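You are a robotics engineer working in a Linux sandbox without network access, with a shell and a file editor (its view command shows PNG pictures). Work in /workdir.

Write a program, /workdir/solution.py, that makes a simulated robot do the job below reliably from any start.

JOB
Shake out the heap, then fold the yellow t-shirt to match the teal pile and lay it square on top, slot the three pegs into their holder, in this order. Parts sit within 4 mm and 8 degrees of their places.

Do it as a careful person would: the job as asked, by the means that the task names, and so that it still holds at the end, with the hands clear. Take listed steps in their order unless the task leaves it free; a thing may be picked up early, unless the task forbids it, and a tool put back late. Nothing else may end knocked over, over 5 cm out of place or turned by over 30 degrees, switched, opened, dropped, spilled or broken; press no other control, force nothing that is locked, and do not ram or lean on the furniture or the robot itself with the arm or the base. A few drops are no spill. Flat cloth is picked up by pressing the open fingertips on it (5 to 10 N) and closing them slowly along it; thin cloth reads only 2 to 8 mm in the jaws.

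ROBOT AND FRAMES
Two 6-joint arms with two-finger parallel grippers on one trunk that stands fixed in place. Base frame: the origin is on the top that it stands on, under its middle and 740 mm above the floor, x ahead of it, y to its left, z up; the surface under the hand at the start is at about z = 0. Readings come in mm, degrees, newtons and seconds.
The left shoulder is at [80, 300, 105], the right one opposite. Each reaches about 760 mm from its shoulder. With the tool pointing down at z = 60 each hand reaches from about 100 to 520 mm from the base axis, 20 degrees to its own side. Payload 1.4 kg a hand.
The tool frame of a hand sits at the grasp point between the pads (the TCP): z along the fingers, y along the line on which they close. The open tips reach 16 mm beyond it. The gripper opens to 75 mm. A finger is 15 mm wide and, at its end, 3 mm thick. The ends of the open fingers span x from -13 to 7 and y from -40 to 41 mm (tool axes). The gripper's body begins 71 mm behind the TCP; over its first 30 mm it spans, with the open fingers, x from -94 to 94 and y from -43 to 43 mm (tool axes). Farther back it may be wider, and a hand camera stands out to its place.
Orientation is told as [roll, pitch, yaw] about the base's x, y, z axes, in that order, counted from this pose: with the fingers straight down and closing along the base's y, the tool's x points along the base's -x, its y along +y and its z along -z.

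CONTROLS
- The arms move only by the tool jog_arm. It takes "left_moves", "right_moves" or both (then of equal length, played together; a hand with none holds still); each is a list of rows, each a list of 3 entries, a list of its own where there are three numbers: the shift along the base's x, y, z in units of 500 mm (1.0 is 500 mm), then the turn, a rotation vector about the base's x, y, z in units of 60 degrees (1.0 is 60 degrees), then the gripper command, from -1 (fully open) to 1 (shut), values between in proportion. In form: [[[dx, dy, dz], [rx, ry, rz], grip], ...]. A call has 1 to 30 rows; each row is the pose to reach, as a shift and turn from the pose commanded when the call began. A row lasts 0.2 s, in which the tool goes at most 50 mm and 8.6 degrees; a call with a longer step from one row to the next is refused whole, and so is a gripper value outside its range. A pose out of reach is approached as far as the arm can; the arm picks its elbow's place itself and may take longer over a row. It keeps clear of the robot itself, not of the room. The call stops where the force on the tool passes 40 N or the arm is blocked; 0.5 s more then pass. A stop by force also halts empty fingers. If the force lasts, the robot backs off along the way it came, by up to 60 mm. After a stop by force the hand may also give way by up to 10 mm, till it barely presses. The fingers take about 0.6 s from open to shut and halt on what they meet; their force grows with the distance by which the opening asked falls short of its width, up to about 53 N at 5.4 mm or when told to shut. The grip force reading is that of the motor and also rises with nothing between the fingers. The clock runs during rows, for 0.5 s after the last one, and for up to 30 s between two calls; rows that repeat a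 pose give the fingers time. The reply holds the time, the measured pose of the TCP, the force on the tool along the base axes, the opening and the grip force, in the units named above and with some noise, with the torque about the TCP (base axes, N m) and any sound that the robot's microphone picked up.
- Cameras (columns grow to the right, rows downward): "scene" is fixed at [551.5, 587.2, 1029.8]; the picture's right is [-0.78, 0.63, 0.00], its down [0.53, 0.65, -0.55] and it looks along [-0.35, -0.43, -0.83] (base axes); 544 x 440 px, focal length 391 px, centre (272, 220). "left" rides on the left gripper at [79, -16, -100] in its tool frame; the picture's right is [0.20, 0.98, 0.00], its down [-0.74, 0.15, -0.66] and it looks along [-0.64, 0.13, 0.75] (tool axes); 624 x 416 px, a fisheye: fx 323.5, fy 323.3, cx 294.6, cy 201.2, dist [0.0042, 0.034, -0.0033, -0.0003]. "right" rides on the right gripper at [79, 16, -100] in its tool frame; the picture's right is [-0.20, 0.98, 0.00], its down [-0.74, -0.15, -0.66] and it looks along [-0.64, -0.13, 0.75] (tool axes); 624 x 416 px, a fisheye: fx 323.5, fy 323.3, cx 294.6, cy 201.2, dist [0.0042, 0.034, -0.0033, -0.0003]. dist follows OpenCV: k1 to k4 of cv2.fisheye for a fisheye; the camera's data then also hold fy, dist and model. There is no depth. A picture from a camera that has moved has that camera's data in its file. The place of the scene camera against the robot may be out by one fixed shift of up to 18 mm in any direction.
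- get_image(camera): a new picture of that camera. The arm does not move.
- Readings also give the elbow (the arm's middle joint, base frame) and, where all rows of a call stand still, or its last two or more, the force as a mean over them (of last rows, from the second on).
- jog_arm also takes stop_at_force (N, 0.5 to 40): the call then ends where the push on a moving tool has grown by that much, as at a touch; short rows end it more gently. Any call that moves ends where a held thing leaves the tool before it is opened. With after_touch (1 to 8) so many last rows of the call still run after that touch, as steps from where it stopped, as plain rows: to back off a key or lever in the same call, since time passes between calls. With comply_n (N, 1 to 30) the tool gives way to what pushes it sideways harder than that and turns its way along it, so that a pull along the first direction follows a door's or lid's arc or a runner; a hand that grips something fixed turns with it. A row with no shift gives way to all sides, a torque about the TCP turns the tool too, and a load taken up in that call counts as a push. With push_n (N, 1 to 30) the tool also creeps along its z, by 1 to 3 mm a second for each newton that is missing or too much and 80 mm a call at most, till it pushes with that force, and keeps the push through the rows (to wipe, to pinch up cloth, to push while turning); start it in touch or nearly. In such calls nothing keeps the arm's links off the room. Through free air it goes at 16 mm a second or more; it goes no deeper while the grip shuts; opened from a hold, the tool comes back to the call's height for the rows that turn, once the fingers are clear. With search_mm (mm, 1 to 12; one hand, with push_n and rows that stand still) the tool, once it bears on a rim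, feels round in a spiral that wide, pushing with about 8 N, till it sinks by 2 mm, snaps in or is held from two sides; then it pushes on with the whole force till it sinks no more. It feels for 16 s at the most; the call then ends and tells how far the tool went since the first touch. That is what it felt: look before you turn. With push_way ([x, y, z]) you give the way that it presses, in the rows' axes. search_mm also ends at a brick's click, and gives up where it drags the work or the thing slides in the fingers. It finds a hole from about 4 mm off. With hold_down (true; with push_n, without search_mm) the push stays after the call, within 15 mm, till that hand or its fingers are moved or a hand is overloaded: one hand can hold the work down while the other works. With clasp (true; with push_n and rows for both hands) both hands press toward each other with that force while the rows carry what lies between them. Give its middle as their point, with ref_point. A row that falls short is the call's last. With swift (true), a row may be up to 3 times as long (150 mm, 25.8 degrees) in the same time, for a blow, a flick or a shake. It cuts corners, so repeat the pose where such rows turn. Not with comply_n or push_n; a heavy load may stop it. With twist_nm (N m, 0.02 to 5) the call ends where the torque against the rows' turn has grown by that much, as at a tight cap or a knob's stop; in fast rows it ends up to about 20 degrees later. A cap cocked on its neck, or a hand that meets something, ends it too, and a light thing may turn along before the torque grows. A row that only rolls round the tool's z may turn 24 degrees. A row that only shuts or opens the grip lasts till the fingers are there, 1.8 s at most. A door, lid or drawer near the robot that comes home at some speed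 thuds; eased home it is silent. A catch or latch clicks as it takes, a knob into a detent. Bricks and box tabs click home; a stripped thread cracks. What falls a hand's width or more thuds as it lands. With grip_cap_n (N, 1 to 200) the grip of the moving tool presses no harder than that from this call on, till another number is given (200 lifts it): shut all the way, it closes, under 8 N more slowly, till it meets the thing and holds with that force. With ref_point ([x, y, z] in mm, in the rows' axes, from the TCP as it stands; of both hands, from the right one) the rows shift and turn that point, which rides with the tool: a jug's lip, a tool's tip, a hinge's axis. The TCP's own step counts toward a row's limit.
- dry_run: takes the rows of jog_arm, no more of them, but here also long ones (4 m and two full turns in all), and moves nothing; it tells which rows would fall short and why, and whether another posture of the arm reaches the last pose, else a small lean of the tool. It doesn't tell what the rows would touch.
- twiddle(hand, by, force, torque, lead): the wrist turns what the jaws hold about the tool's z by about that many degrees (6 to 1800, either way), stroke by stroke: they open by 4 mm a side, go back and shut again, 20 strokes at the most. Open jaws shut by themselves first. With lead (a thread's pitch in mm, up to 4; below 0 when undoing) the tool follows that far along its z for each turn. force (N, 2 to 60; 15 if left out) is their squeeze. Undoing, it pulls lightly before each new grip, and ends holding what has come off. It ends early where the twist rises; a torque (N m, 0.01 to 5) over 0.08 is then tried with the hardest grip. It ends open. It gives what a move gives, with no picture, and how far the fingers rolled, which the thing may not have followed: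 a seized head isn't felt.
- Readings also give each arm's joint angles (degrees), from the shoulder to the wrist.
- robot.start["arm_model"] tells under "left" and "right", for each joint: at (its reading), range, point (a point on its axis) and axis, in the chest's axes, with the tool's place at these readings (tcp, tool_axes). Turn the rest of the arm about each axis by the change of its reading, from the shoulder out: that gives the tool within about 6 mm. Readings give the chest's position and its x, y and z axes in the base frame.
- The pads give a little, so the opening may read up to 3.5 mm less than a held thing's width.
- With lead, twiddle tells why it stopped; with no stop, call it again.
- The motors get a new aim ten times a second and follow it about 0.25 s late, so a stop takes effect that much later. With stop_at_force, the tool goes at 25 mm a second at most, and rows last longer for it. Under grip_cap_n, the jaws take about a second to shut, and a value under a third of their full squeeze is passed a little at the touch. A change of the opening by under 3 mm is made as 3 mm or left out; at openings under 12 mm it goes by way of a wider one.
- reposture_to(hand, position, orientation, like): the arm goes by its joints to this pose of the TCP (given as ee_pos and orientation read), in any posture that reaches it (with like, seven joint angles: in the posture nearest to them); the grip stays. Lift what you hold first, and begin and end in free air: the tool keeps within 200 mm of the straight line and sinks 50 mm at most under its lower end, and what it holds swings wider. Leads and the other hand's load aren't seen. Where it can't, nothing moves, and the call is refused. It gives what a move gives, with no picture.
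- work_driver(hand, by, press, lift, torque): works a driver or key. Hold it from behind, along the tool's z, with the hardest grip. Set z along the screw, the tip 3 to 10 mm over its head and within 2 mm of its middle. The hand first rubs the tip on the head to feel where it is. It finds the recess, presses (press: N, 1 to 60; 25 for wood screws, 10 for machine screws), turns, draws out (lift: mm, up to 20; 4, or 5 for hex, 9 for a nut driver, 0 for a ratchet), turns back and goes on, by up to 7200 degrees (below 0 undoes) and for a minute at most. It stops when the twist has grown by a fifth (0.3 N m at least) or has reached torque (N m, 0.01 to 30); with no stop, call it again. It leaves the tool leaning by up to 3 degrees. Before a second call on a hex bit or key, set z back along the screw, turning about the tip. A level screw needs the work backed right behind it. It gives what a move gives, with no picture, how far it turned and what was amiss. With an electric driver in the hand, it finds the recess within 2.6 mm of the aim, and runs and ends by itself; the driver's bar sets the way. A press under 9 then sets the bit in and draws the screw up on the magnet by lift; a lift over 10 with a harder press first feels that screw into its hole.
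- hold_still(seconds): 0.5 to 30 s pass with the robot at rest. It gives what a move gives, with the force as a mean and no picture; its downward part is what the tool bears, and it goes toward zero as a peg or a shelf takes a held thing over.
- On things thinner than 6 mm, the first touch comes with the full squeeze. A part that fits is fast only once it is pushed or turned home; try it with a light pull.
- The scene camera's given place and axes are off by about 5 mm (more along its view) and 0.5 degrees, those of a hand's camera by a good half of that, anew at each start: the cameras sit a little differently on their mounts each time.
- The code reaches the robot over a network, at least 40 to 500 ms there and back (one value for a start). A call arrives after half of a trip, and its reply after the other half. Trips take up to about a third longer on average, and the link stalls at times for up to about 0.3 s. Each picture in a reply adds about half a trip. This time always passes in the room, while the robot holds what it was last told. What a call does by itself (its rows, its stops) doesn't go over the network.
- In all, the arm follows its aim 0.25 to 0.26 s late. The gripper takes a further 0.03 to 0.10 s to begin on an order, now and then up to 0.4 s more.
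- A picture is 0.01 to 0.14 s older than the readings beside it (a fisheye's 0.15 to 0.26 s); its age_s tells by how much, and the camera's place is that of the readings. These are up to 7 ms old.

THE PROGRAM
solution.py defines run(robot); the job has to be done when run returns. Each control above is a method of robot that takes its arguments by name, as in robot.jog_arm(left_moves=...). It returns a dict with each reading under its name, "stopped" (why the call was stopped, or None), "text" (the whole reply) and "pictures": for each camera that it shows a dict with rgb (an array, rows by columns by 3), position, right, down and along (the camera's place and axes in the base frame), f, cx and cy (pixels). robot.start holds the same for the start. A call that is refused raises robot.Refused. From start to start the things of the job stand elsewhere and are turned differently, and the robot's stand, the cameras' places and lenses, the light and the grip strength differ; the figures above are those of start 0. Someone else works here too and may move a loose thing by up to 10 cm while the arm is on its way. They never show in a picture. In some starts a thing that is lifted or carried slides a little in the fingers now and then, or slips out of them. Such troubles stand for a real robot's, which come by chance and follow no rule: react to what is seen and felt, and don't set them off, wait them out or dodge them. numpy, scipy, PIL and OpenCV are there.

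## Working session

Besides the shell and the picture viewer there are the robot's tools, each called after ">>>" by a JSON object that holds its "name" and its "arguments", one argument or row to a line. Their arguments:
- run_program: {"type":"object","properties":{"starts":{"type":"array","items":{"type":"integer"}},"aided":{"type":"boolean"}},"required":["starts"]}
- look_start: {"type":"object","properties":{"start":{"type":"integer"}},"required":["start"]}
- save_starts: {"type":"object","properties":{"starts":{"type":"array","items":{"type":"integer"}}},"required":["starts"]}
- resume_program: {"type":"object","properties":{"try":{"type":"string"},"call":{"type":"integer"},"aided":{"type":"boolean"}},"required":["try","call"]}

Start 0 reads:
time_s: 0.0
left_ee_pos: [398.4, 297.1, 132.0]
left_orientation: [-0.3, -0.3, 0.1]
left_wrist_force: [-0.5, -0.5, -0.3]
left_wrist_torque: [-0.04, 0.04, -0.02]
left_grip_width: 75.0
left_grip_force: 0.1
left_joint angles: [0.3, 24.7, 0.0, 72.7, 82.3, 89.7, 0.4]
left_elbow: [190.2, 299.0, 345.0]
right_ee_pos: [398.8, -297.3, 131.0]
right_orientation: [0.3, -0.2, -0.2]
right_wrist_force: [-0.4, 0.3, -0.2]
right_wrist_torque: [0.0, 0.03, 0.01]
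right_grip_width: 75.0
right_grip_force: 0.0
right_joint angles: [0.3, 24.9, 0.0, 72.8, 82.1, 89.7, 0.5]
right_elbow: [191.0, -298.8, 345.2]
chest position: [-0.0, 0.0, 105.1]
chest axes: [[1.0, 0.0, 0.0], [0.0, 1.0, 0.0], [0.0, 0.0, 1.0]]
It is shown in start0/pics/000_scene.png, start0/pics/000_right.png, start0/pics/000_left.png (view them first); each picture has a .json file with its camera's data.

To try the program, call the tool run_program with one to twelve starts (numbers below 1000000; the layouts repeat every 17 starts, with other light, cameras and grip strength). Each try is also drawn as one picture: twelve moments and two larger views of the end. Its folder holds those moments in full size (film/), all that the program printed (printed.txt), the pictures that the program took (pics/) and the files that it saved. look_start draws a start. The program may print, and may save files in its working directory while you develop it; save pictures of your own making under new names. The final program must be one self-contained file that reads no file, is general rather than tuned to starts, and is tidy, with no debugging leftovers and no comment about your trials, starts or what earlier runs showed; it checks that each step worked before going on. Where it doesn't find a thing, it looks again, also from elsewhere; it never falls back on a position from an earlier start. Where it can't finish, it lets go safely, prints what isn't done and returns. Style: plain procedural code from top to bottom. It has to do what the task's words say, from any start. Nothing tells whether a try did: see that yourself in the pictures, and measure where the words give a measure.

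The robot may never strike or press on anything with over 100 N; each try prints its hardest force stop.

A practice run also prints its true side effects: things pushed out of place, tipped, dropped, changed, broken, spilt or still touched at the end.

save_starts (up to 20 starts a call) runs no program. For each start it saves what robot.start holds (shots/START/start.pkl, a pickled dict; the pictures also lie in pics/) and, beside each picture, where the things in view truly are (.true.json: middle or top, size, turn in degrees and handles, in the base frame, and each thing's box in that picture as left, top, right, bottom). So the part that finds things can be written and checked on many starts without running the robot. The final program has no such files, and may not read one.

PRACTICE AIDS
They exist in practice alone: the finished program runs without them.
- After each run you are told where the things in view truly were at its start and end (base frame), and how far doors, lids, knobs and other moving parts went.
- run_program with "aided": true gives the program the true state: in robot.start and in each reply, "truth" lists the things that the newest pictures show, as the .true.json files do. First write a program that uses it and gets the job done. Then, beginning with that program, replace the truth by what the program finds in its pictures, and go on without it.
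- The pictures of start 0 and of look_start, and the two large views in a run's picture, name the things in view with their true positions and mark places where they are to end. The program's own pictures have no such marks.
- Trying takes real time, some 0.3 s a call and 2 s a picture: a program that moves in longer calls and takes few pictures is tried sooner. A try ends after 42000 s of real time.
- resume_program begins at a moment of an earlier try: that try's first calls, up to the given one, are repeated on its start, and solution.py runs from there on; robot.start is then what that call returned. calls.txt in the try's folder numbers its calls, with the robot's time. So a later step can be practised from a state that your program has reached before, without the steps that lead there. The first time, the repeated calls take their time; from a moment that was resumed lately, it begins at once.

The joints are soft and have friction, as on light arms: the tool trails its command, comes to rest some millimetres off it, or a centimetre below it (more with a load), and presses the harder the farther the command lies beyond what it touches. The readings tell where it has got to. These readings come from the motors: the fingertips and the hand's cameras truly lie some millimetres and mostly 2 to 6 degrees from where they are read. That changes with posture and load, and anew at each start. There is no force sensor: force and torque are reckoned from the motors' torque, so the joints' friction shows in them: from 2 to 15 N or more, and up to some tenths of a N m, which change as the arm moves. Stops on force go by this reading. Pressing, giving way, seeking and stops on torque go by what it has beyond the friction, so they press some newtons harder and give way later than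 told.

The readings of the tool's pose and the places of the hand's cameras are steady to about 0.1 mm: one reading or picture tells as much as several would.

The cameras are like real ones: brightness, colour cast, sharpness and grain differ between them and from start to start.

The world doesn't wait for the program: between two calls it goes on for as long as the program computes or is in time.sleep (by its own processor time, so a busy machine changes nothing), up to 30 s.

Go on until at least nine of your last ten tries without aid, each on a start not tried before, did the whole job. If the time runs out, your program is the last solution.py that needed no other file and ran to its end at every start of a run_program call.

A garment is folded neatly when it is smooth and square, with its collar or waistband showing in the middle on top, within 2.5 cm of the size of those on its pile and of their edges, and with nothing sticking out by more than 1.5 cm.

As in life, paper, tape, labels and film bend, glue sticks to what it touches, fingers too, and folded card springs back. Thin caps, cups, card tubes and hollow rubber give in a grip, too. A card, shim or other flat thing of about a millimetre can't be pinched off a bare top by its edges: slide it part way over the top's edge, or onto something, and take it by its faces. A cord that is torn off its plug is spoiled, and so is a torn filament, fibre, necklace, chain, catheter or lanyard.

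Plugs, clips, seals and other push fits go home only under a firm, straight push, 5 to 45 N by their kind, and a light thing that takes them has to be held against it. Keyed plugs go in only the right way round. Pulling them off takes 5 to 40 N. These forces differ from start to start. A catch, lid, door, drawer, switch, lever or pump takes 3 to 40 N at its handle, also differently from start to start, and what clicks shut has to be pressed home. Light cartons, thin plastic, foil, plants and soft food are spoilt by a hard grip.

```bash
cd /workdir; ls -laR . | head -50; nproc; free -g; python3 -c "import sys,cv2,scipy,numpy;print(sys.version,cv2.__version__,scipy.__version__,numpy.__version__)"; pip list 2>/dev/null | head -50
```

```text
.:
total 16
drwxr-xr-x  4 agent agent 4096 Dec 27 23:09 .
drwxr-xr-x 22 root  root  4096 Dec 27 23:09 ..
drwxr-xr-x  2 agent agent 4096 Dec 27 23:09 pics
drwxr-xr-x  3 agent agent 4096 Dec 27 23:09 start0

./pics:
total 8
drwxr-xr-x 2 agent agent 4096 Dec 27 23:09 .
drwxr-xr-x 4 agent agent 4096 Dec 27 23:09 ..

./start0:
total 12
drwxr-xr-x 3 agent agent 4096 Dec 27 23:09 .
drwxr-xr-x 4 agent agent 4096 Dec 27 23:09 ..
drwxr-xr-x 2 agent agent 4096 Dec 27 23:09 pics

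./start0/pics:
total 1184
drwxr-xr-x 2 agent agent   4096 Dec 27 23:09 .
drwxr-xr-x 3 agent agent   4096 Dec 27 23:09 ..
-rw-r--r-- 1 agent agent    272 Jan  1  1970 000_left.json
-rw-r--r-- 1 agent agent 371967 Jan  1  1970 000_left.png
-rw-r--r-- 1 agent agent    269 Jan  1  1970 000_right.json
-rw-r--r-- 1 agent agent 390941 Jan  1  1970 000_right.png
-rw-r--r-- 1 agent agent    196 Jan  1  1970 000_scene.json
-rw-r--r-- 1 agent agent 423324 Jan  1  1970 000_scene.png
2
               total        used        free      shared  buff/cache   available
Mem:               3           0           3           0           0           3
Swap:              0           0           0
3.13.15 (main, Aug  5 2026, 12:25:43) [GCC 15.3.0] 4.12.0 1.16.1 2.3.5
```

View /workdir/start0/pics/000_scene.png

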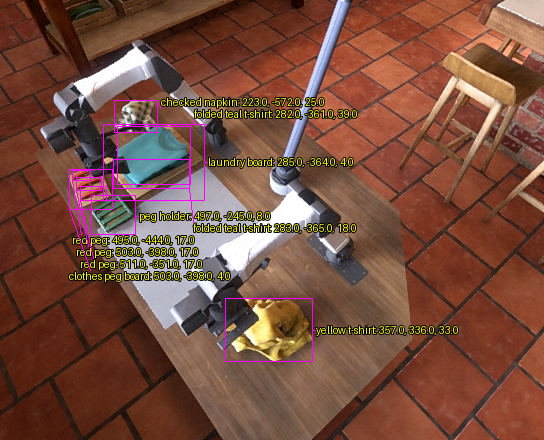

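View /workdir/start0/pics/000_left.png

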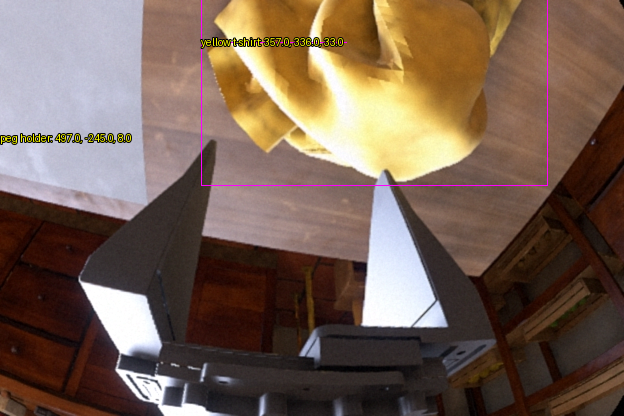

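View /workdir/start0/pics/000_right.png

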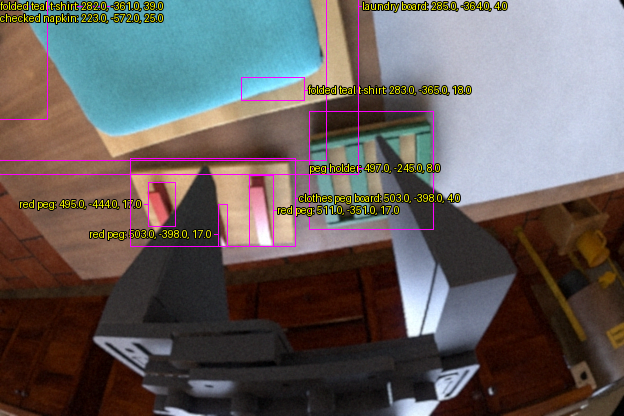

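>>> {"name": "save_starts", "arguments": {
  "starts": [0,1,2,3,4,5,6,7,8,9,10,11,12,13,14,15,16]
}}

```text
shots/0: start.pkl, pics/000_scene.true.json, pics/000_right.true.json, pics/000_left.true.json
shots/1: start.pkl, pics/000_scene.true.json, pics/000_right.true.json, pics/000_left.true.json
shots/2: start.pkl, pics/000_scene.true.json, pics/000_right.true.json, pics/000_left.true.json
shots/3: start.pkl, pics/000_scene.true.json, pics/000_right.true.json, pics/000_left.true.json
shots/4: start.pkl, pics/000_scene.true.json, pics/000_right.true.json, pics/000_left.true.json
shots/5: start.pkl, pics/000_scene.true.json, pics/000_right.true.json, pics/000_left.true.json
shots/6: start.pkl, pics/000_scene.true.json, pics/000_right.true.json, pics/000_left.true.json
shots/7: start.pkl, pics/000_scene.true.json, pics/000_right.true.json, pics/000_left.true.json
shots/8: start.pkl, pics/000_scene.true.json, pics/000_right.true.json, pics/000_left.true.json
shots/9: start.pkl, pics/000_scene.true.json, pics/000_right.true.json, pics/000_left.true.json
shots/10: start.pkl, pics/000_scene.true.json, pics/000_right.true.json, pics/000_left.true.json
shots/11: start.pkl, pics/000_scene.true.json, pics/000_right.true.json, pics/000_left.true.json
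shots/12: start.pkl, pics/000_scene.true.json, pics/000_right.true.json, pics/000_left.true.json
shots/13: start.pkl, pics/000_scene.true.json, pics/000_right.true.json, pics/000_left.true.json
shots/14: start.pkl, pics/000_scene.true.json, pics/000_right.true.json, pics/000_left.true.json
shots/15: start.pkl, pics/000_scene.true.json, pics/000_right.true.json, pics/000_left.true.json
shots/16: start.pkl, pics/000_scene.true.json, pics/000_right.true.json, pics/000_left.true.json
```

```bash
cd /workdir; cat start0/pics/*.json; ls -R shots | head -30
```

```text
{"position": [318.5, 281.7, 231.7], "right": [-0.2056, 0.9786, -0.0057], "down": [0.7358, 0.1584, 0.6585], "along": [0.6453, 0.1311, -0.7526], "f": 323.5, "cx": 294.6, "cy": 201.2, "fy": 323.3, "dist": [0.0042, 0.034, -0.0033, -0.0003], "model": "fisheye", "age_s": 0.215}{"position": [318.7, -280.5, 229.9], "right": [0.2062, 0.9785, 0.0056], "down": [0.736, -0.1589, 0.658], "along": [0.6448, -0.1317, -0.753], "f": 323.5, "cx": 294.6, "cy": 201.2, "fy": 323.3, "dist": [0.0042, 0.034, -0.0033, -0.0003], "model": "fisheye", "age_s": 0.17}{"position": [551.5, 587.2, 1029.8], "right": [-0.7759, 0.6309, 0.0], "down": [0.5262, 0.6472, -0.5515], "along": [-0.3479, -0.4279, -0.8342], "f": 391.0, "cx": 272.0, "cy": 220.0, "age_s": 0.044}shots:
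0
1
10
11
12
13
14
15
16
2
3
4
5
6
7
8
9

shots/0:
pics
start.pkl

shots/0/pics:
000_left.json
000_left.png
000_left.true.json
000_right.json
000_right.png
000_right.true.json
```

```bash
cd /workdir; python3 -c "
import json,pickle
print(json.dumps(json.load(open('shots/0/pics/000_scene.true.json')),indent=None))
s=pickle.load(open('shots/0/start.pkl','rb'))
for k,v in s.items():
    if k=='pictures':
        for c,p in v.items(): print(c,{a:(b if a!='rgb' else b.shape) for a,b in p.items()})
    else: print(k,v)
"
python3 -c "
from PIL import Image
for k,rng in enumerate([range(0,6),range(6,12),range(12,17)]):
    im=Image.new('RGB',(544*3,440*2))
    for j,i in enumerate(rng):
        im.paste(Image.open(f'shots/{i}/pics/000_scene.png'),((j%3)*544,(j//3)*440))
    im.save(f'/tmp/m{k}.png')
"
```

```text
{"time_s": 0.0, "things": [{"name": "yellow t-shirt", "centre": [357.0, 336.0, 33.0], "corners": [[283.0, 435.0, 5.0], [257.0, 385.0, 1.0], [385.0, 224.0, 6.0], [451.0, 318.0, 18.0]], "top_z": 115.0, "own_corners": [[292.0, 333.0, 2.0], [347.0, 331.0, 1.0], [385.0, 238.0, 1.0], [300.0, 414.0, 6.0]], "lies_open": 0.2, "neck": [439.0, 330.0, 2.0], "box": [225, 298, 312, 361]}, {"name": "peg holder", "centre": [497.0, -245.0, 8.0], "size": [100.0, 96.0, 16.0], "yaw": 90.0, "tilt": 0, "foot_top_z": [0.0, 16.0], "box": [91, 195, 135, 234]}, {"name": "red peg", "centre": [495.0, -444.0, 17.0], "size": [13.0, 76.0, 17.0], "yaw": 80.0, "tilt": 0, "foot_top_z": [8.0, 25.0], "box": [72, 170, 90, 180]}, {"name": "red peg", "centre": [503.0, -398.0, 17.0], "size": [13.0, 76.0, 17.0], "yaw": 80.0, "tilt": 0, "foot_top_z": [8.0, 25.0], "box": [76, 177, 101, 190]}, {"name": "red peg", "centre": [511.0, -351.0, 17.0], "size": [13.0, 76.0, 17.0], "yaw": 80.0, "tilt": 0, "foot_top_z":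 [8.0, 25.0], "box": [80, 186, 106, 200]}, {"name": "folded teal t-shirt", "centre": [282.0, -361.0, 39.0], "size": [189.0, 229.0, 21.0], "yaw": 92.0, "tilt": 0, "foot_top_z": [29.0, 50.0], "box": [117, 126, 190, 184]}, {"name": "folded teal t-shirt", "centre": [283.0, -365.0, 18.0], "size": [189.0, 229.0, 21.0], "yaw": 90.0, "tilt": 0, "foot_top_z": [6.0, 30.0], "box": [113, 159, 189, 188]}, {"name": "laundry board", "centre": [285.0, -364.0, 4.0], "size": [220.0, 270.0, 8.0], "yaw": 91.0, "tilt": 0, "foot_top_z": [0.0, 8.0], "box": [103, 124, 204, 200]}, {"name": "clothes peg board", "centre": [503.0, -398.0, 4.0], "size": [150.0, 100.0, 8.0], "yaw": 80.0, "tilt": 0, "foot_top_z": [0.0, 8.0], "box": [69, 169, 112, 209]}, {"name": "checked napkin", "centre": [223.0, -572.0, 25.0], "corners": [[222.0, -498.0, 3.0], [148.0, -575.0, 39.0], [192.0, -666.0, 8.0], [313.0, -604.0, 2.0]], "top_z": 78.0, "own_corners": [[254.0, -575.0, 1.0], [195.0, -499.0, 5.0], [148.0, -575.0, 39.0], [313.0, -604.0, 2.0]], "lies_open": 0.2, "box": [114, 100, 157, 132]}]}
stopped None
text time_s: 0.0
left_ee_pos: [398.4, 297.1, 132.0]
left_orientation: [-0.3, -0.3, 0.1]
left_wrist_force: [-0.5, -0.5, -0.3]
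left_wrist_torque: [-0.04, 0.04, -0.02]
left_grip_width: 75.0
left_grip_force: 0.1
left_joint angles: [0.3, 24.7, 0.0, 72.7, 82.3, 89.7, 0.4]
left_elbow: [190.2, 299.0, 345.0]
right_ee_pos: [398.8, -297.3, 131.0]
right_orientation: [0.3, -0.2, -0.2]
right_wrist_force: [-0.4, 0.3, -0.2]
right_wrist_torque: [0.0, 0.03, 0.01]
right_grip_width: 75.0
right_grip_force: 0.0
right_joint angles: [0.3, 24.9, 0.0, 72.8, 82.1, 89.7, 0.5]
right_elbow: [191.0, -298.8, 345.2]
chest position: [-0.0, 0.0, 105.1]
chest axes: [[1.0, 0.0, 0.0], [0.0, 1.0, 0.0], [0.0, 0.0, 1.0]]
time_s 0.0
left_ee_pos [398.4, 297.1, 132.0]
left_orientation [-0.3, -0.3, 0.1]
left_wrist_force [-0.5, -0.5, -0.3]
left_wrist_torque [-0.04, 0.04, -0.02]
left_grip_width 75.0
left_grip_force 0.1
left_joint angles [0.3, 24.7, 0.0, 72.7, 82.3, 89.7, 0.4]
left_elbow [190.2, 299.0, 345.0]
right_ee_pos [398.8, -297.3, 131.0]
right_orientation [0.3, -0.2, -0.2]
right_wrist_force [-0.4, 0.3, -0.2]
right_wrist_torque [0.0, 0.03, 0.01]
right_grip_width 75.0
right_grip_force 0.0
right_joint angles [0.3, 24.9, 0.0, 72.8, 82.1, 89.7, 0.5]
right_elbow [191.0, -298.8, 345.2]
chest position [-0.0, 0.0, 105.1]
chest axes [[1.0, 0.0, 0.0], [0.0, 1.0, 0.0], [0.0, 0.0, 1.0]]
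scene {'position': array([ 551.5,  587.2, 1029.8]), 'right': array([-0.7759,  0.6309,  0.    ]), 'down': array([ 0.5262,  0.6472, -0.5515]), 'along': array([-0.3479, -0.4279, -0.8342]), 'f': 391.0, 'cx': 272.0, 'cy': 220.0, 'age_s': 0.044, 'rgb': (440, 544, 3)}
right {'position': array([ 318.7, -280.5,  229.9]), 'right': array([0.2062, 0.9785, 0.0056]), 'down': array([ 0.736 , -0.1589,  0.658 ]), 'along': array([ 0.6448, -0.1317, -0.753 ]), 'f': 323.5, 'cx': 294.6, 'cy': 201.2, 'fy': 323.3, 'dist': array([ 0.0042,  0.034 , -0.0033, -0.0003]), 'model': 'fisheye', 'age_s': 0.17, 'rgb': (416, 624, 3)}
left {'position': array([318.5, 281.7, 231.7]), 'right': array([-0.2056,  0.9786, -0.0057]), 'down': array([0.7358, 0.1584, 0.6585]), 'along': array([ 0.6453,  0.1311, -0.7526]), 'f': 323.5, 'cx': 294.6, 'cy': 201.2, 'fy': 323.3, 'dist': array([ 0.0042,  0.034 , -0.0033, -0.0003]), 'model': 'fisheye', 'age_s': 0.215, 'rgb': (416, 624, 3)}
arm_model {'left': {'at': [0.29, 24.73, 0.0, 72.71, 82.27, 89.74, 0.43], 'range': [[-148.0, 173.0], [-88.0, 118.0], [0.0, 0.0], [2.0, 175.0], [-88.0, 88.0], [2.0, 178.0], [-118.0, 118.0]], 'point': [[60.0, 300.0, -40.9], [80.0, 299.9, 0.0], [80.0, 299.9, 0.0], [190.4, 299.3, 239.8], [441.1, 298.0, 267.6], [481.0, 297.9, 193.8], [441.7, 297.9, 158.3]], 'axis': [[0.0, 0.0, -1.0], [0.0051, 1.0, 0.0], [0.0, 0.0, 0.0], [0.0051, 1.0, 0.0], [0.0051, 1.0, 0.0], [1.0, -0.0051, 0.005], [-0.005, 0.0046, 1.0]], 'slides': [False, False, False, False, False, False, False], 'tcp': [398.3, 297.2, 27.1], 'tool_axes': [[-1.0, -0.0023, -0.005], [-0.0023, 1.0, -0.0046], [0.005, -0.0046, -1.0]]}, 'right': {'at': [0.26, 24.86, 0.0, 72.78, 82.12, 89.69, 0.48], 'range': [[-148.0, 173.0], [-88.0, 118.0], [0.0, 0.0], [2.0, 175.0], [-88.0, 88.0], [2.0, 178.0], [-118.0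, 118.0]], 'point': [[60.0, -300.0, -40.9], [80.0, -299.9, 0.0], [80.0, -299.9, 0.0], [191.0, -299.4, 239.6], [441.8, -298.2, 266.5], [481.6, -298.1, 192.7], [442.2, -298.1, 157.2]], 'axis': [[0.0, 0.0, 1.0], [-0.0046, 1.0, 0.0], [0.0, 0.0, 0.0], [-0.0046, 1.0, 0.0], [-0.0046, 1.0, 0.0], [-1.0, -0.0046, -0.0043], [0.0043, 0.0055, -1.0]], 'slides': [False, False, False, False, False, False, False], 'tcp': [398.8, -297.2, 26.0], 'tool_axes': [[-1.0, 0.0038, -0.0043], [0.0038, 1.0, 0.0055], [0.0043, 0.0055, -1.0]]}}
```

View /tmp/m0.png

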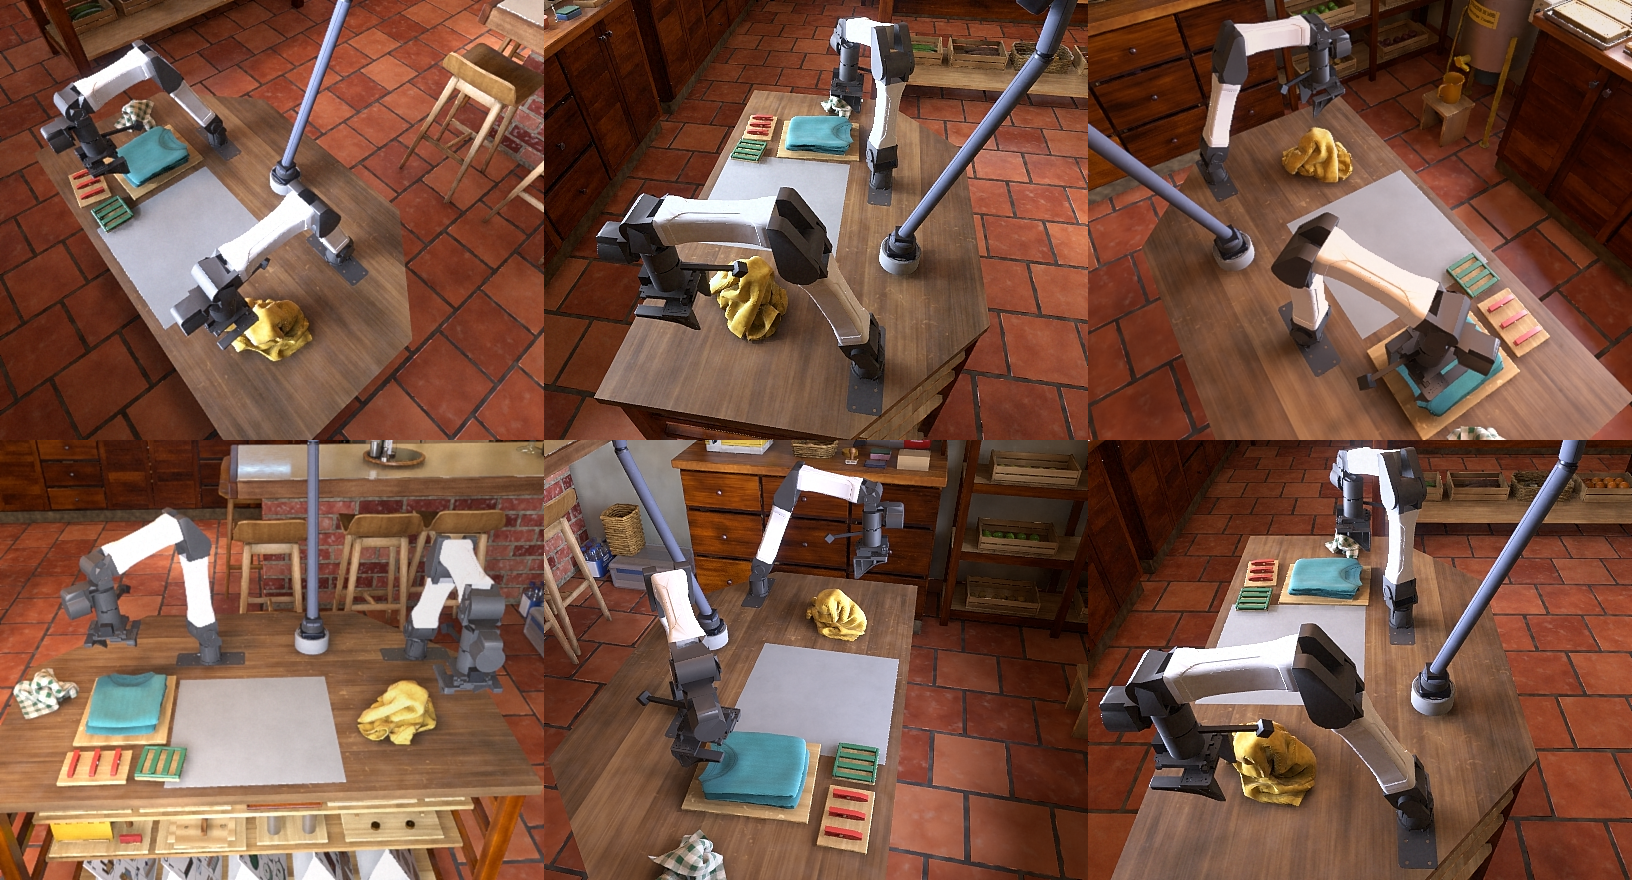

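View /tmp/m1.png

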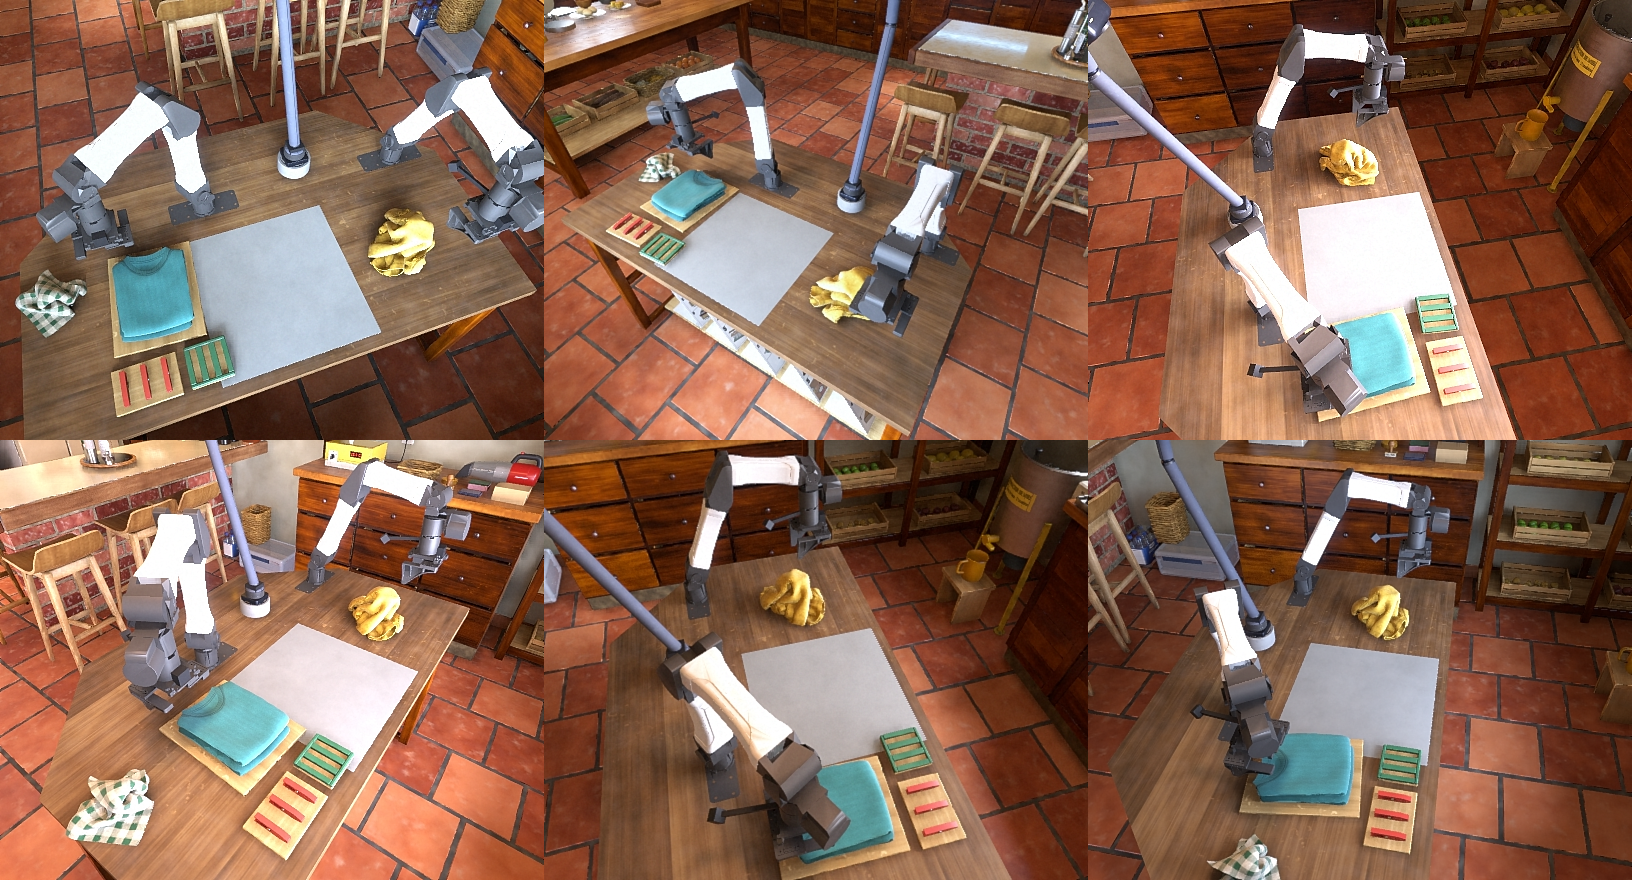

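View /tmp/m2.png

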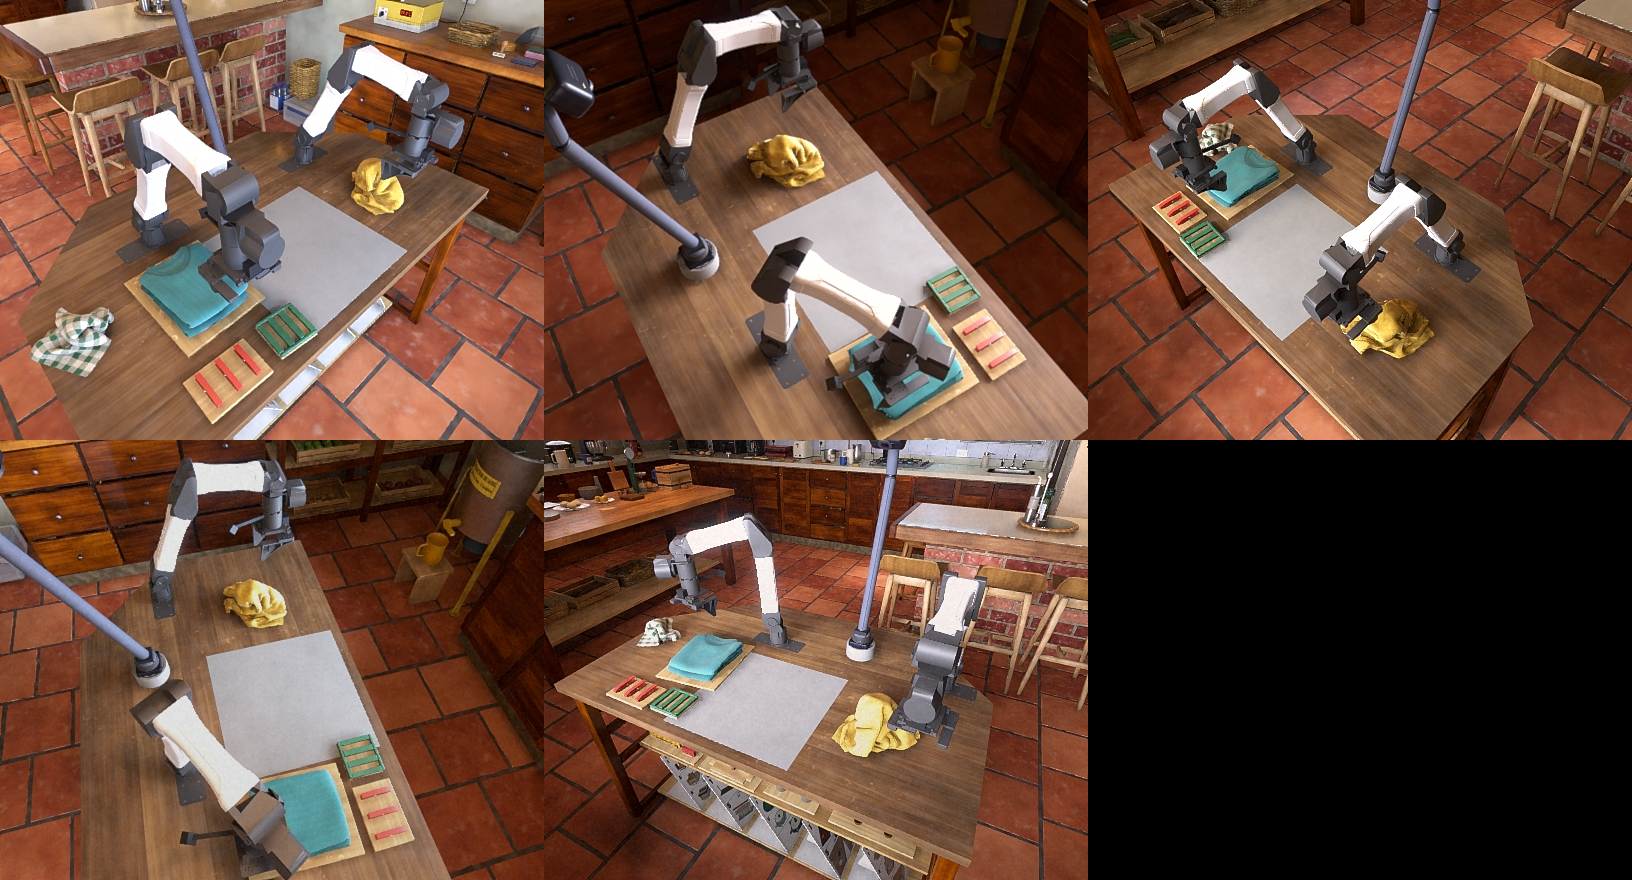

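```bash
cd /workdir; python3 -c "
import json,pickle
for i in range(17):
    s=pickle.load(open(f'shots/{i}/start.pkl','rb'))
    print('---',i,s['left_ee_pos'],s['left_orientation'],s['right_ee_pos'],s['right_orientation'],s['chest position'],'cam',s['pictures']['scene']['position'],s['pictures']['scene']['f'],s['pictures']['scene']['rgb'].shape, s['pictures']['left']['f'],s['pictures']['left']['rgb'].shape)
    for t in json.load(open(f'shots/{i}/pics/000_scene.true.json'))['things']:
        print('   ',t['name'],t['centre'],t.get('size'),t.get('yaw'),t.get('top_z',''))
"
```

```text
--- 0 [398.4, 297.1, 132.0] [-0.3, -0.3, 0.1] [398.8, -297.3, 131.0] [0.3, -0.2, -0.2] [-0.0, 0.0, 105.1] cam [ 551.5  587.2 1029.8] 391.0 (440, 544, 3) 323.5 (416, 624, 3)
    yellow t-shirt [357.0, 336.0, 33.0] None None 115.0
    peg holder [497.0, -245.0, 8.0] [100.0, 96.0, 16.0] 90.0 
    red peg [495.0, -444.0, 17.0] [13.0, 76.0, 17.0] 80.0 
    red peg [503.0, -398.0, 17.0] [13.0, 76.0, 17.0] 80.0 
    red peg [511.0, -351.0, 17.0] [13.0, 76.0, 17.0] 80.0 
    folded teal t-shirt [282.0, -361.0, 39.0] [189.0, 229.0, 21.0] 92.0 
    folded teal t-shirt [283.0, -365.0, 18.0] [189.0, 229.0, 21.0] 90.0 
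    laundry board [285.0, -364.0, 4.0] [220.0, 270.0, 8.0] 91.0 
    clothes peg board [503.0, -398.0, 4.0] [150.0, 100.0, 8.0] 80.0 
    checked napkin [223.0, -572.0, 25.0] None None 78.0
--- 1 [398.9, 297.5, 131.8] [-0.3, -0.4, 0.3] [158.9, -539.9, 131.2] [-0.5, 0.2, -0.4] [-0.1, 0.1, 105.0] cam [109.2 735.2 852.3] 428.2 (440, 544, 3) 323.5 (416, 624, 3)
    yellow t-shirt [347.0, 174.0, 33.0] None None 115.0
    peg holder [500.0, -392.0, 8.0] [100.0, 96.0, 16.0] 86.0 
    red peg [501.0, -587.0, 17.0] [13.0, 76.0, 17.0] 93.0 
    red peg [498.0, -540.0, 17.0] [13.0, 76.0, 17.0] 93.0 
    red peg [496.0, -493.0, 17.0] [13.0, 76.0, 17.0] 93.0 
    folded teal t-shirt [275.0, -494.0, 39.0] [189.0, 229.0, 21.0] 96.0 
    folded teal t-shirt [274.0, -501.0, 18.0] [189.0, 229.0, 21.0] 93.0 
    laundry board [278.0, -497.0, 4.0] [220.0, 270.0, 8.0] 95.0 
    checked napkin [223.0, -722.0, 25.0] None None 78.0
    clothes peg board [498.0, -540.0, 4.0] [150.0, 100.0, 8.0] 93.0 
--- 2 [398.7, 297.7, 131.9] [-0.3, -0.3, 0.4] [158.2, -538.9, 131.6] [-0.2, 0.4, -0.2] [-0.1, -0.0, 105.0] cam [ -38.9 -685.9  967.9] 418.8 (440, 544, 3) 323.5 (416, 624, 3)
    yellow t-shirt [357.0, 186.0, 33.0] None None 115.0
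    peg holder [494.0, -391.0, 8.0] [100.0, 96.0, 16.0] 91.0 
    red peg [490.0, -585.0, 17.0] [13.0, 76.0, 17.0] 87.0 
    red peg [493.0, -538.0, 17.0] [13.0, 76.0, 17.0] 87.0 
    red peg [495.0, -491.0, 17.0] [13.0, 76.0, 17.0] 87.0 
    folded teal t-shirt [284.0, -519.0, 39.0] [189.0, 229.0, 21.0] 90.0 
    folded teal t-shirt [285.0, -522.0, 18.0] [189.0, 229.0, 21.0] 88.0 
    laundry board [287.0, -522.0, 4.0] [220.0, 270.0, 8.0] 89.0 
    checked napkin [223.0, -722.0, 25.0] None None 78.0
    clothes peg board [493.0, -538.0, 4.0] [150.0, 100.0, 8.0] 87.0 
--- 3 [399.0, 297.9, 130.2] [-0.3, -0.3, 0.3] [157.6, -538.2, 130.9] [-0.1, 0.4, -0.2] [0.0, -0.1, 105.0] cam [1450.7 -193.1  931.8] 570.9 (440, 544, 3) 323.5 (416, 624, 3)
    yellow t-shirt [357.0, 186.0, 33.0] None None 115.0
    peg holder [493.0, -392.0, 8.0] [100.0, 96.0, 16.0] 84.0 
    red peg [497.0, -587.0, 17.0] [13.0, 76.0, 17.0] 90.0 
    red peg [497.0, -540.0, 17.0] [13.0, 76.0, 17.0] 90.0 
    red peg [497.0, -493.0, 17.0] [13.0, 76.0, 17.0] 90.0 
    folded teal t-shirt [282.0, -498.0, 39.0] [189.0, 229.0, 21.0] 91.0 
    folded teal t-shirt [284.0, -501.0, 18.0] [189.0, 229.0, 21.0] 89.0 
    laundry board [285.0, -501.0, 4.0] [220.0, 270.0, 8.0] 90.0 
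    checked napkin [223.0, -722.0, 25.0] None None 78.0
    clothes peg board [497.0, -540.0, 4.0] [150.0, 100.0, 8.0] 90.0 
    goods board [282.0, 325.0, -236.0] [110.0, 260.0, 8.0] 90.0 
    seeder beak board [257.0, -625.0, -232.0] [240.0, 320.0, 16.0] 90.0 
    cup board [337.0, 130.0, -225.0] [240.0, 160.0, 30.0] 90.0 
    seeder cover board [257.0, -365.0, -230.0] [240.0, 320.0, 20.0] 90.0 
--- 4 [397.6, 297.4, 130.1] [-0.3, 0.0, 0.3] [157.6, -538.1, 130.6] [-0.1, 0.5, -0.1] [-0.1, -0.1, 105.1] cam [  560.1 -1197.5   948.2] 530.4 (440, 544, 3) 323.5 (416, 624, 3)
    yellow t-shirt [347.0, 174.0, 33.0] None None 115.0
    peg holder [497.0, -395.0, 8.0] [100.0, 96.0, 16.0] 90.0 
    red peg [499.0, -588.0, 17.0] [13.0, 76.0, 17.0] 90.0 
    red peg [499.0, -541.0, 17.0] [13.0, 76.0, 17.0] 90.0 
    red peg [499.0, -494.0, 17.0] [13.0, 76.0, 17.0] 90.0 
    folded teal t-shirt [277.0, -469.0, 39.0] [189.0, 229.0, 21.0] 95.0 
    folded teal t-shirt [276.0, -475.0, 18.0] [189.0, 229.0, 21.0] 93.0 
    laundry board [280.0, -471.0, 4.0] [220.0, 270.0, 8.0] 94.0 
    checked napkin [223.0, -722.0, 25.0] None None 78.0
    clothes peg board [499.0, -541.0, 4.0] [150.0, 100.0, 8.0] 90.0 
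--- 5 [399.0, 297.2, 118.7] [-0.3, -0.3, 0.3] [158.2, -539.6, 131.3] [-0.5, 0.4, -0.3] [-0.2, -0.2, 104.9] cam [153.5 763.1 827. ] 467.4 (440, 544, 3) 323.5 (416, 624, 3)
    yellow t-shirt [357.0, 186.0, 33.0] None None 115.0
    peg holder [497.0, -395.0, 8.0] [100.0, 96.0, 16.0] 90.0 
    red peg [505.0, -593.0, 17.0] [13.0, 76.0, 17.0] 95.0 
    red peg [500.0, -546.0, 17.0] [13.0, 76.0, 17.0] 95.0 
    red peg [496.0, -500.0, 17.0] [13.0, 76.0, 17.0] 95.0 
    folded teal t-shirt [282.0, -486.0, 39.0] [189.0, 229.0, 21.0] 89.0 
    folded teal t-shirt [284.0, -488.0, 18.0] [189.0, 229.0, 21.0] 87.0 
    laundry board [285.0, -489.0, 4.0] [220.0, 270.0, 8.0] 88.0 
    checked napkin [223.0, -722.0, 25.0] None None 78.0
    clothes peg board [500.0, -546.0, 4.0] [150.0, 100.0, 8.0] 95.0 
--- 6 [398.6, 297.1, 133.0] [-0.4, -0.2, 0.2] [158.8, -539.9, 132.0] [-0.5, 0.2, -0.3] [-0.0, 0.1, 104.9] cam [ 811.7 -346.1 1042.5] 431.5 (440, 544, 3) 323.5 (416, 624, 3)
    yellow t-shirt [357.0, 186.0, 33.0] None None 115.0
    peg holder [497.0, -395.0, 8.0] [100.0, 96.0, 16.0] 90.0 
    red peg [497.0, -587.0, 17.0] [13.0, 76.0, 17.0] 90.0 
    red peg [497.0, -540.0, 17.0] [13.0, 76.0, 17.0] 90.0 
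    red peg [497.0, -493.0, 17.0] [13.0, 76.0, 17.0] 90.0 
    folded teal t-shirt [287.0, -481.0, 39.0] [189.0, 229.0, 21.0] 87.0 
    folded teal t-shirt [288.0, -481.0, 18.0] [189.0, 229.0, 21.0] 85.0 
    laundry board [289.0, -484.0, 4.0] [220.0, 270.0, 8.0] 86.0 
    checked napkin [223.0, -722.0, 25.0] None None 78.0
    clothes peg board [497.0, -540.0, 4.0] [150.0, 100.0, 8.0] 90.0 
--- 7 [399.1, 297.4, 115.5] [-0.4, -0.3, 0.3] [157.8, -538.6, 131.3] [-0.2, 0.5, -0.1] [-0.0, -0.0, 105.1] cam [922.3 410.  881.9] 367.5 (440, 544, 3) 323.5 (416, 624, 3)
    yellow t-shirt [357.0, 186.0, 33.0] None None 115.0
    peg holder [508.0, -397.0, 8.0] [100.0, 96.0, 16.0] 94.0 
    red peg [499.0, -595.0, 17.0] [13.0, 76.0, 17.0] 94.0 
    red peg [496.0, -548.0, 17.0] [13.0, 76.0, 17.0] 94.0 
    red peg [493.0, -501.0, 17.0] [13.0, 76.0, 17.0] 94.0 
    folded teal t-shirt [281.0, -501.0, 39.0] [189.0, 229.0, 21.0] 88.0 
    folded teal t-shirt [282.0, -502.0, 18.0] [189.0, 229.0, 21.0] 86.0 
    laundry board [283.0, -504.0, 4.0] [220.0, 270.0, 8.0] 87.0 
    checked napkin [223.0, -722.0, 25.0] None None 78.0
    clothes peg board [496.0, -548.0, 4.0] [150.0, 100.0, 8.0] 94.0 
--- 8 [400.0, 297.2, 109.6] [-0.4, -0.5, 0.2] [158.4, -539.6, 131.0] [-0.5, 0.2, -0.3] [-0.0, -0.1, 105.1] cam [ 230.1 -726.9  996.3] 383.7 (440, 544, 3) 323.5 (416, 624, 3)
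    yellow t-shirt [347.0, 174.0, 33.0] None None 115.0
    peg holder [497.0, -396.0, 8.0] [100.0, 96.0, 16.0] 86.0 
    red peg [497.0, -587.0, 17.0] [13.0, 76.0, 17.0] 90.0 
    red peg [497.0, -540.0, 17.0] [13.0, 76.0, 17.0] 90.0 
    red peg [497.0, -493.0, 17.0] [13.0, 76.0, 17.0] 90.0 
    folded teal t-shirt [284.0, -476.0, 39.0] [189.0, 229.0, 21.0] 95.0 
    folded teal t-shirt [283.0, -482.0, 18.0] [189.0, 229.0, 21.0] 92.0 
    laundry board [287.0, -479.0, 4.0] [220.0, 270.0, 8.0] 93.0 
    checked napkin [223.0, -722.0, 25.0] None None 78.0
    clothes peg board [497.0, -540.0, 4.0] [150.0, 100.0, 8.0] 90.0 
--- 9 [397.6, 297.3, 132.5] [-0.3, 0.1, 0.2] [158.2, -538.5, 130.9] [-0.2, 0.4, -0.3] [0.1, -0.0, 104.9] cam [ 690.5 -862.6  715.4] 379.2 (440, 544, 3) 323.5 (416, 624, 3)
    yellow t-shirt [357.0, 186.0, 33.0] None None 115.0
    peg holder [497.0, -395.0, 8.0] [100.0, 96.0, 16.0] 90.0 
    red peg [497.0, -587.0, 17.0] [13.0, 76.0, 17.0] 90.0 
    red peg [497.0, -540.0, 17.0] [13.0, 76.0, 17.0] 90.0 
    red peg [497.0, -493.0, 17.0] [13.0, 76.0, 17.0] 90.0 
    folded teal t-shirt [278.0, -443.0, 39.0] [189.0, 229.0, 21.0] 88.0 
    folded teal t-shirt [279.0, -444.0, 18.0] [189.0, 229.0, 21.0] 86.0 
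    laundry board [280.0, -446.0, 4.0] [220.0, 270.0, 8.0] 87.0 
    checked napkin [223.0, -722.0, 25.0] None None 78.0
    clothes peg board [497.0, -540.0, 4.0] [150.0, 100.0, 8.0] 90.0 
--- 10 [398.9, 297.5, 131.8] [-0.3, -0.3, 0.2] [158.4, -539.5, 131.2] [-0.5, 0.3, -0.3] [0.1, 0.1, 105.0] cam [ 155.6 -796.   927.8] 416.3 (440, 544, 3) 323.5 (416, 624, 3)
    yellow t-shirt [357.0, 186.0, 33.0] None None 115.0
    peg holder [497.0, -395.0, 8.0] [100.0, 96.0, 16.0] 90.0 
    red peg [492.0, -589.0, 17.0] [13.0, 76.0, 17.0] 88.0 
    red peg [494.0, -542.0, 17.0] [13.0, 76.0, 17.0] 88.0 
    red peg [495.0, -495.0, 17.0] [13.0, 76.0, 17.0] 88.0 
    folded teal t-shirt [284.0, -491.0, 39.0] [189.0, 229.0, 21.0] 89.0 
    folded teal t-shirt [285.0, -493.0, 18.0] [189.0, 229.0, 21.0] 86.0 
    laundry board [287.0, -495.0, 4.0] [220.0, 270.0, 8.0] 88.0 
    checked napkin [223.0, -722.0, 25.0] None None 78.0
    clothes peg board [494.0, -542.0, 4.0] [150.0, 100.0, 8.0] 88.0 
--- 11 [399.2, 297.1, 131.9] [-0.4, -0.3, 0.1] [157.8, -538.4, 131.1] [-0.1, 0.4, -0.2] [-0.0, 0.0, 104.9] cam [  548.  -1140.6  1029.8] 506.9 (440, 544, 3) 323.5 (416, 624, 3)
    yellow t-shirt [357.0, 186.0, 33.0] None None 115.0
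    peg holder [497.0, -395.0, 8.0] [100.0, 96.0, 16.0] 90.0 
    red peg [497.0, -587.0, 17.0] [13.0, 76.0, 17.0] 90.0 
    red peg [497.0, -540.0, 17.0] [13.0, 76.0, 17.0] 90.0 
    red peg [497.0, -493.0, 17.0] [13.0, 76.0, 17.0] 90.0 
    folded teal t-shirt [274.0, -459.0, 39.0] [189.0, 229.0, 21.0] 100.0 
    folded teal t-shirt [275.0, -469.0, 18.0] [189.0, 229.0, 21.0] 97.0 
    laundry board [278.0, -462.0, 4.0] [220.0, 270.0, 8.0] 98.0 
    checked napkin [223.0, -722.0, 25.0] None None 78.0
    clothes peg board [497.0, -540.0, 4.0] [150.0, 100.0, 8.0] 90.0 
--- 12 [399.4, 297.3, 119.0] [-0.3, -0.4, 0.2] [398.2, -297.1, 130.9] [0.3, -0.1, -0.2] [-0.1, -0.0, 105.0] cam [ 847.1 -596.4  751.6] 388.3 (440, 544, 3) 323.5 (416, 624, 3)
    yellow t-shirt [347.0, 324.0, 33.0] None None 115.0
    peg holder [513.0, -240.0, 8.0] [100.0, 96.0, 16.0] 84.0 
    red peg [509.0, -446.0, 17.0] [13.0, 76.0, 17.0] 88.0 
    red peg [511.0, -399.0, 17.0] [13.0, 76.0, 17.0] 88.0 
    red peg [512.0, -352.0, 17.0] [13.0, 76.0, 17.0] 88.0 
    folded teal t-shirt [280.0, -321.0, 39.0] [189.0, 229.0, 21.0] 92.0 
    folded teal t-shirt [282.0, -325.0, 18.0] [189.0, 229.0, 21.0] 89.0 
    laundry board [283.0, -324.0, 4.0] [220.0, 270.0, 8.0] 91.0 
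    clothes peg board [511.0, -399.0, 4.0] [150.0, 100.0, 8.0] 88.0 
    checked napkin [223.0, -572.0, 25.0] None None 78.0
--- 13 [399.1, 297.3, 128.7] [-0.2, -0.3, 0.2] [158.2, -538.6, 131.0] [-0.2, 0.4, -0.2] [0.0, 0.1, 105.1] cam [-127.5 -809.1 1308.3] 589.1 (440, 544, 3) 323.5 (416, 624, 3)
    yellow t-shirt [347.0, 174.0, 33.0] None None 115.0
    peg holder [505.0, -397.0, 8.0] [100.0, 96.0, 16.0] 88.0 
    red peg [489.0, -597.0, 17.0] [13.0, 76.0, 17.0] 89.0 
    red peg [489.0, -550.0, 17.0] [13.0, 76.0, 17.0] 89.0 
    red peg [490.0, -503.0, 17.0] [13.0, 76.0, 17.0] 89.0 
    folded teal t-shirt [279.0, -495.0, 39.0] [189.0, 229.0, 21.0] 89.0 
    folded teal t-shirt [280.0, -497.0, 18.0] [189.0, 229.0, 21.0] 87.0 
    laundry board [281.0, -498.0, 4.0] [220.0, 270.0, 8.0] 88.0 
    checked napkin [223.0, -722.0, 25.0] None None 78.0
    clothes peg board [489.0, -550.0, 4.0] [150.0, 100.0, 8.0] 89.0 
--- 14 [399.5, 298.4, 109.8] [0.1, -0.5, 0.2] [399.3, -297.5, 130.8] [0.2, -0.3, -0.3] [-0.1, -0.1, 104.9] cam [ 886.8  760.7 1208.4] 528.6 (440, 544, 3) 323.5 (416, 624, 3)
    yellow t-shirt [358.0, 336.0, 32.0] None None 109.0
    peg holder [512.0, -244.0, 8.0] [100.0, 96.0, 16.0] 87.0 
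    red peg [497.0, -437.0, 17.0] [13.0, 76.0, 17.0] 90.0 
    red peg [497.0, -390.0, 17.0] [13.0, 76.0, 17.0] 90.0 
    red peg [497.0, -343.0, 17.0] [13.0, 76.0, 17.0] 90.0 
    folded teal t-shirt [279.0, -366.0, 39.0] [189.0, 229.0, 21.0] 93.0 
    folded teal t-shirt [280.0, -371.0, 18.0] [189.0, 229.0, 21.0] 90.0 
    clothes peg board [497.0, -390.0, 4.0] [150.0, 100.0, 8.0] 90.0 
    laundry board [282.0, -369.0, 4.0] [220.0, 270.0, 8.0] 92.0 
    checked napkin [223.0, -572.0, 25.0] None None 78.0
--- 15 [398.9, 297.3, 131.7] [-0.3, -0.3, 0.2] [158.6, -539.7, 131.1] [-0.5, 0.2, -0.3] [0.0, -0.1, 105.1] cam [ 183.3 -679.5 1028.9] 398.9 (440, 544, 3) 323.5 (416, 624, 3)
    yellow t-shirt [347.0, 174.0, 33.0] None None 115.0
    peg holder [497.0, -395.0, 8.0] [100.0, 96.0, 16.0] 90.0 
    red peg [497.0, -587.0, 17.0] [13.0, 76.0, 17.0] 90.0 
    red peg [497.0, -540.0, 17.0] [13.0, 76.0, 17.0] 90.0 
    red peg [497.0, -493.0, 17.0] [13.0, 76.0, 17.0] 90.0 
    folded teal t-shirt [290.0, -496.0, 39.0] [189.0, 229.0, 21.0] 89.0 
    folded teal t-shirt [291.0, -498.0, 18.0] [189.0, 229.0, 21.0] 87.0 
    laundry board [292.0, -499.0, 4.0] [220.0, 270.0, 8.0] 88.0 
    checked napkin [223.0, -722.0, 25.0] None None 78.0
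    clothes peg board [497.0, -540.0, 4.0] [150.0, 100.0, 8.0] 90.0 
--- 16 [399.3, 297.7, 119.4] [-0.2, -0.4, 0.3] [158.0, -539.2, 131.4] [-0.4, 0.5, -0.2] [0.2, 0.0, 104.8] cam [1064.9  347.6  741.5] 372.2 (440, 544, 3) 323.5 (416, 624, 3)
    yellow t-shirt [347.0, 174.0, 33.0] None None 115.0
    peg holder [497.0, -395.0, 8.0] [100.0, 96.0, 16.0] 90.0 
    red peg [507.0, -586.0, 17.0] [13.0, 76.0, 17.0] 89.0 
    red peg [508.0, -539.0, 17.0] [13.0, 76.0, 17.0] 89.0 
    red peg [508.0, -492.0, 17.0] [13.0, 76.0, 17.0] 89.0 
    folded teal t-shirt [274.0, -451.0, 39.0] [189.0, 229.0, 21.0] 97.0 
    folded teal t-shirt [274.0, -458.0, 18.0] [189.0, 229.0, 21.0] 95.0 
    laundry board [278.0, -453.0, 4.0] [220.0, 270.0, 8.0] 96.0 
    checked napkin [223.0, -722.0, 25.0] None None 78.0
    clothes peg board [508.0, -539.0, 4.0] [150.0, 100.0, 8.0] 89.0 
```

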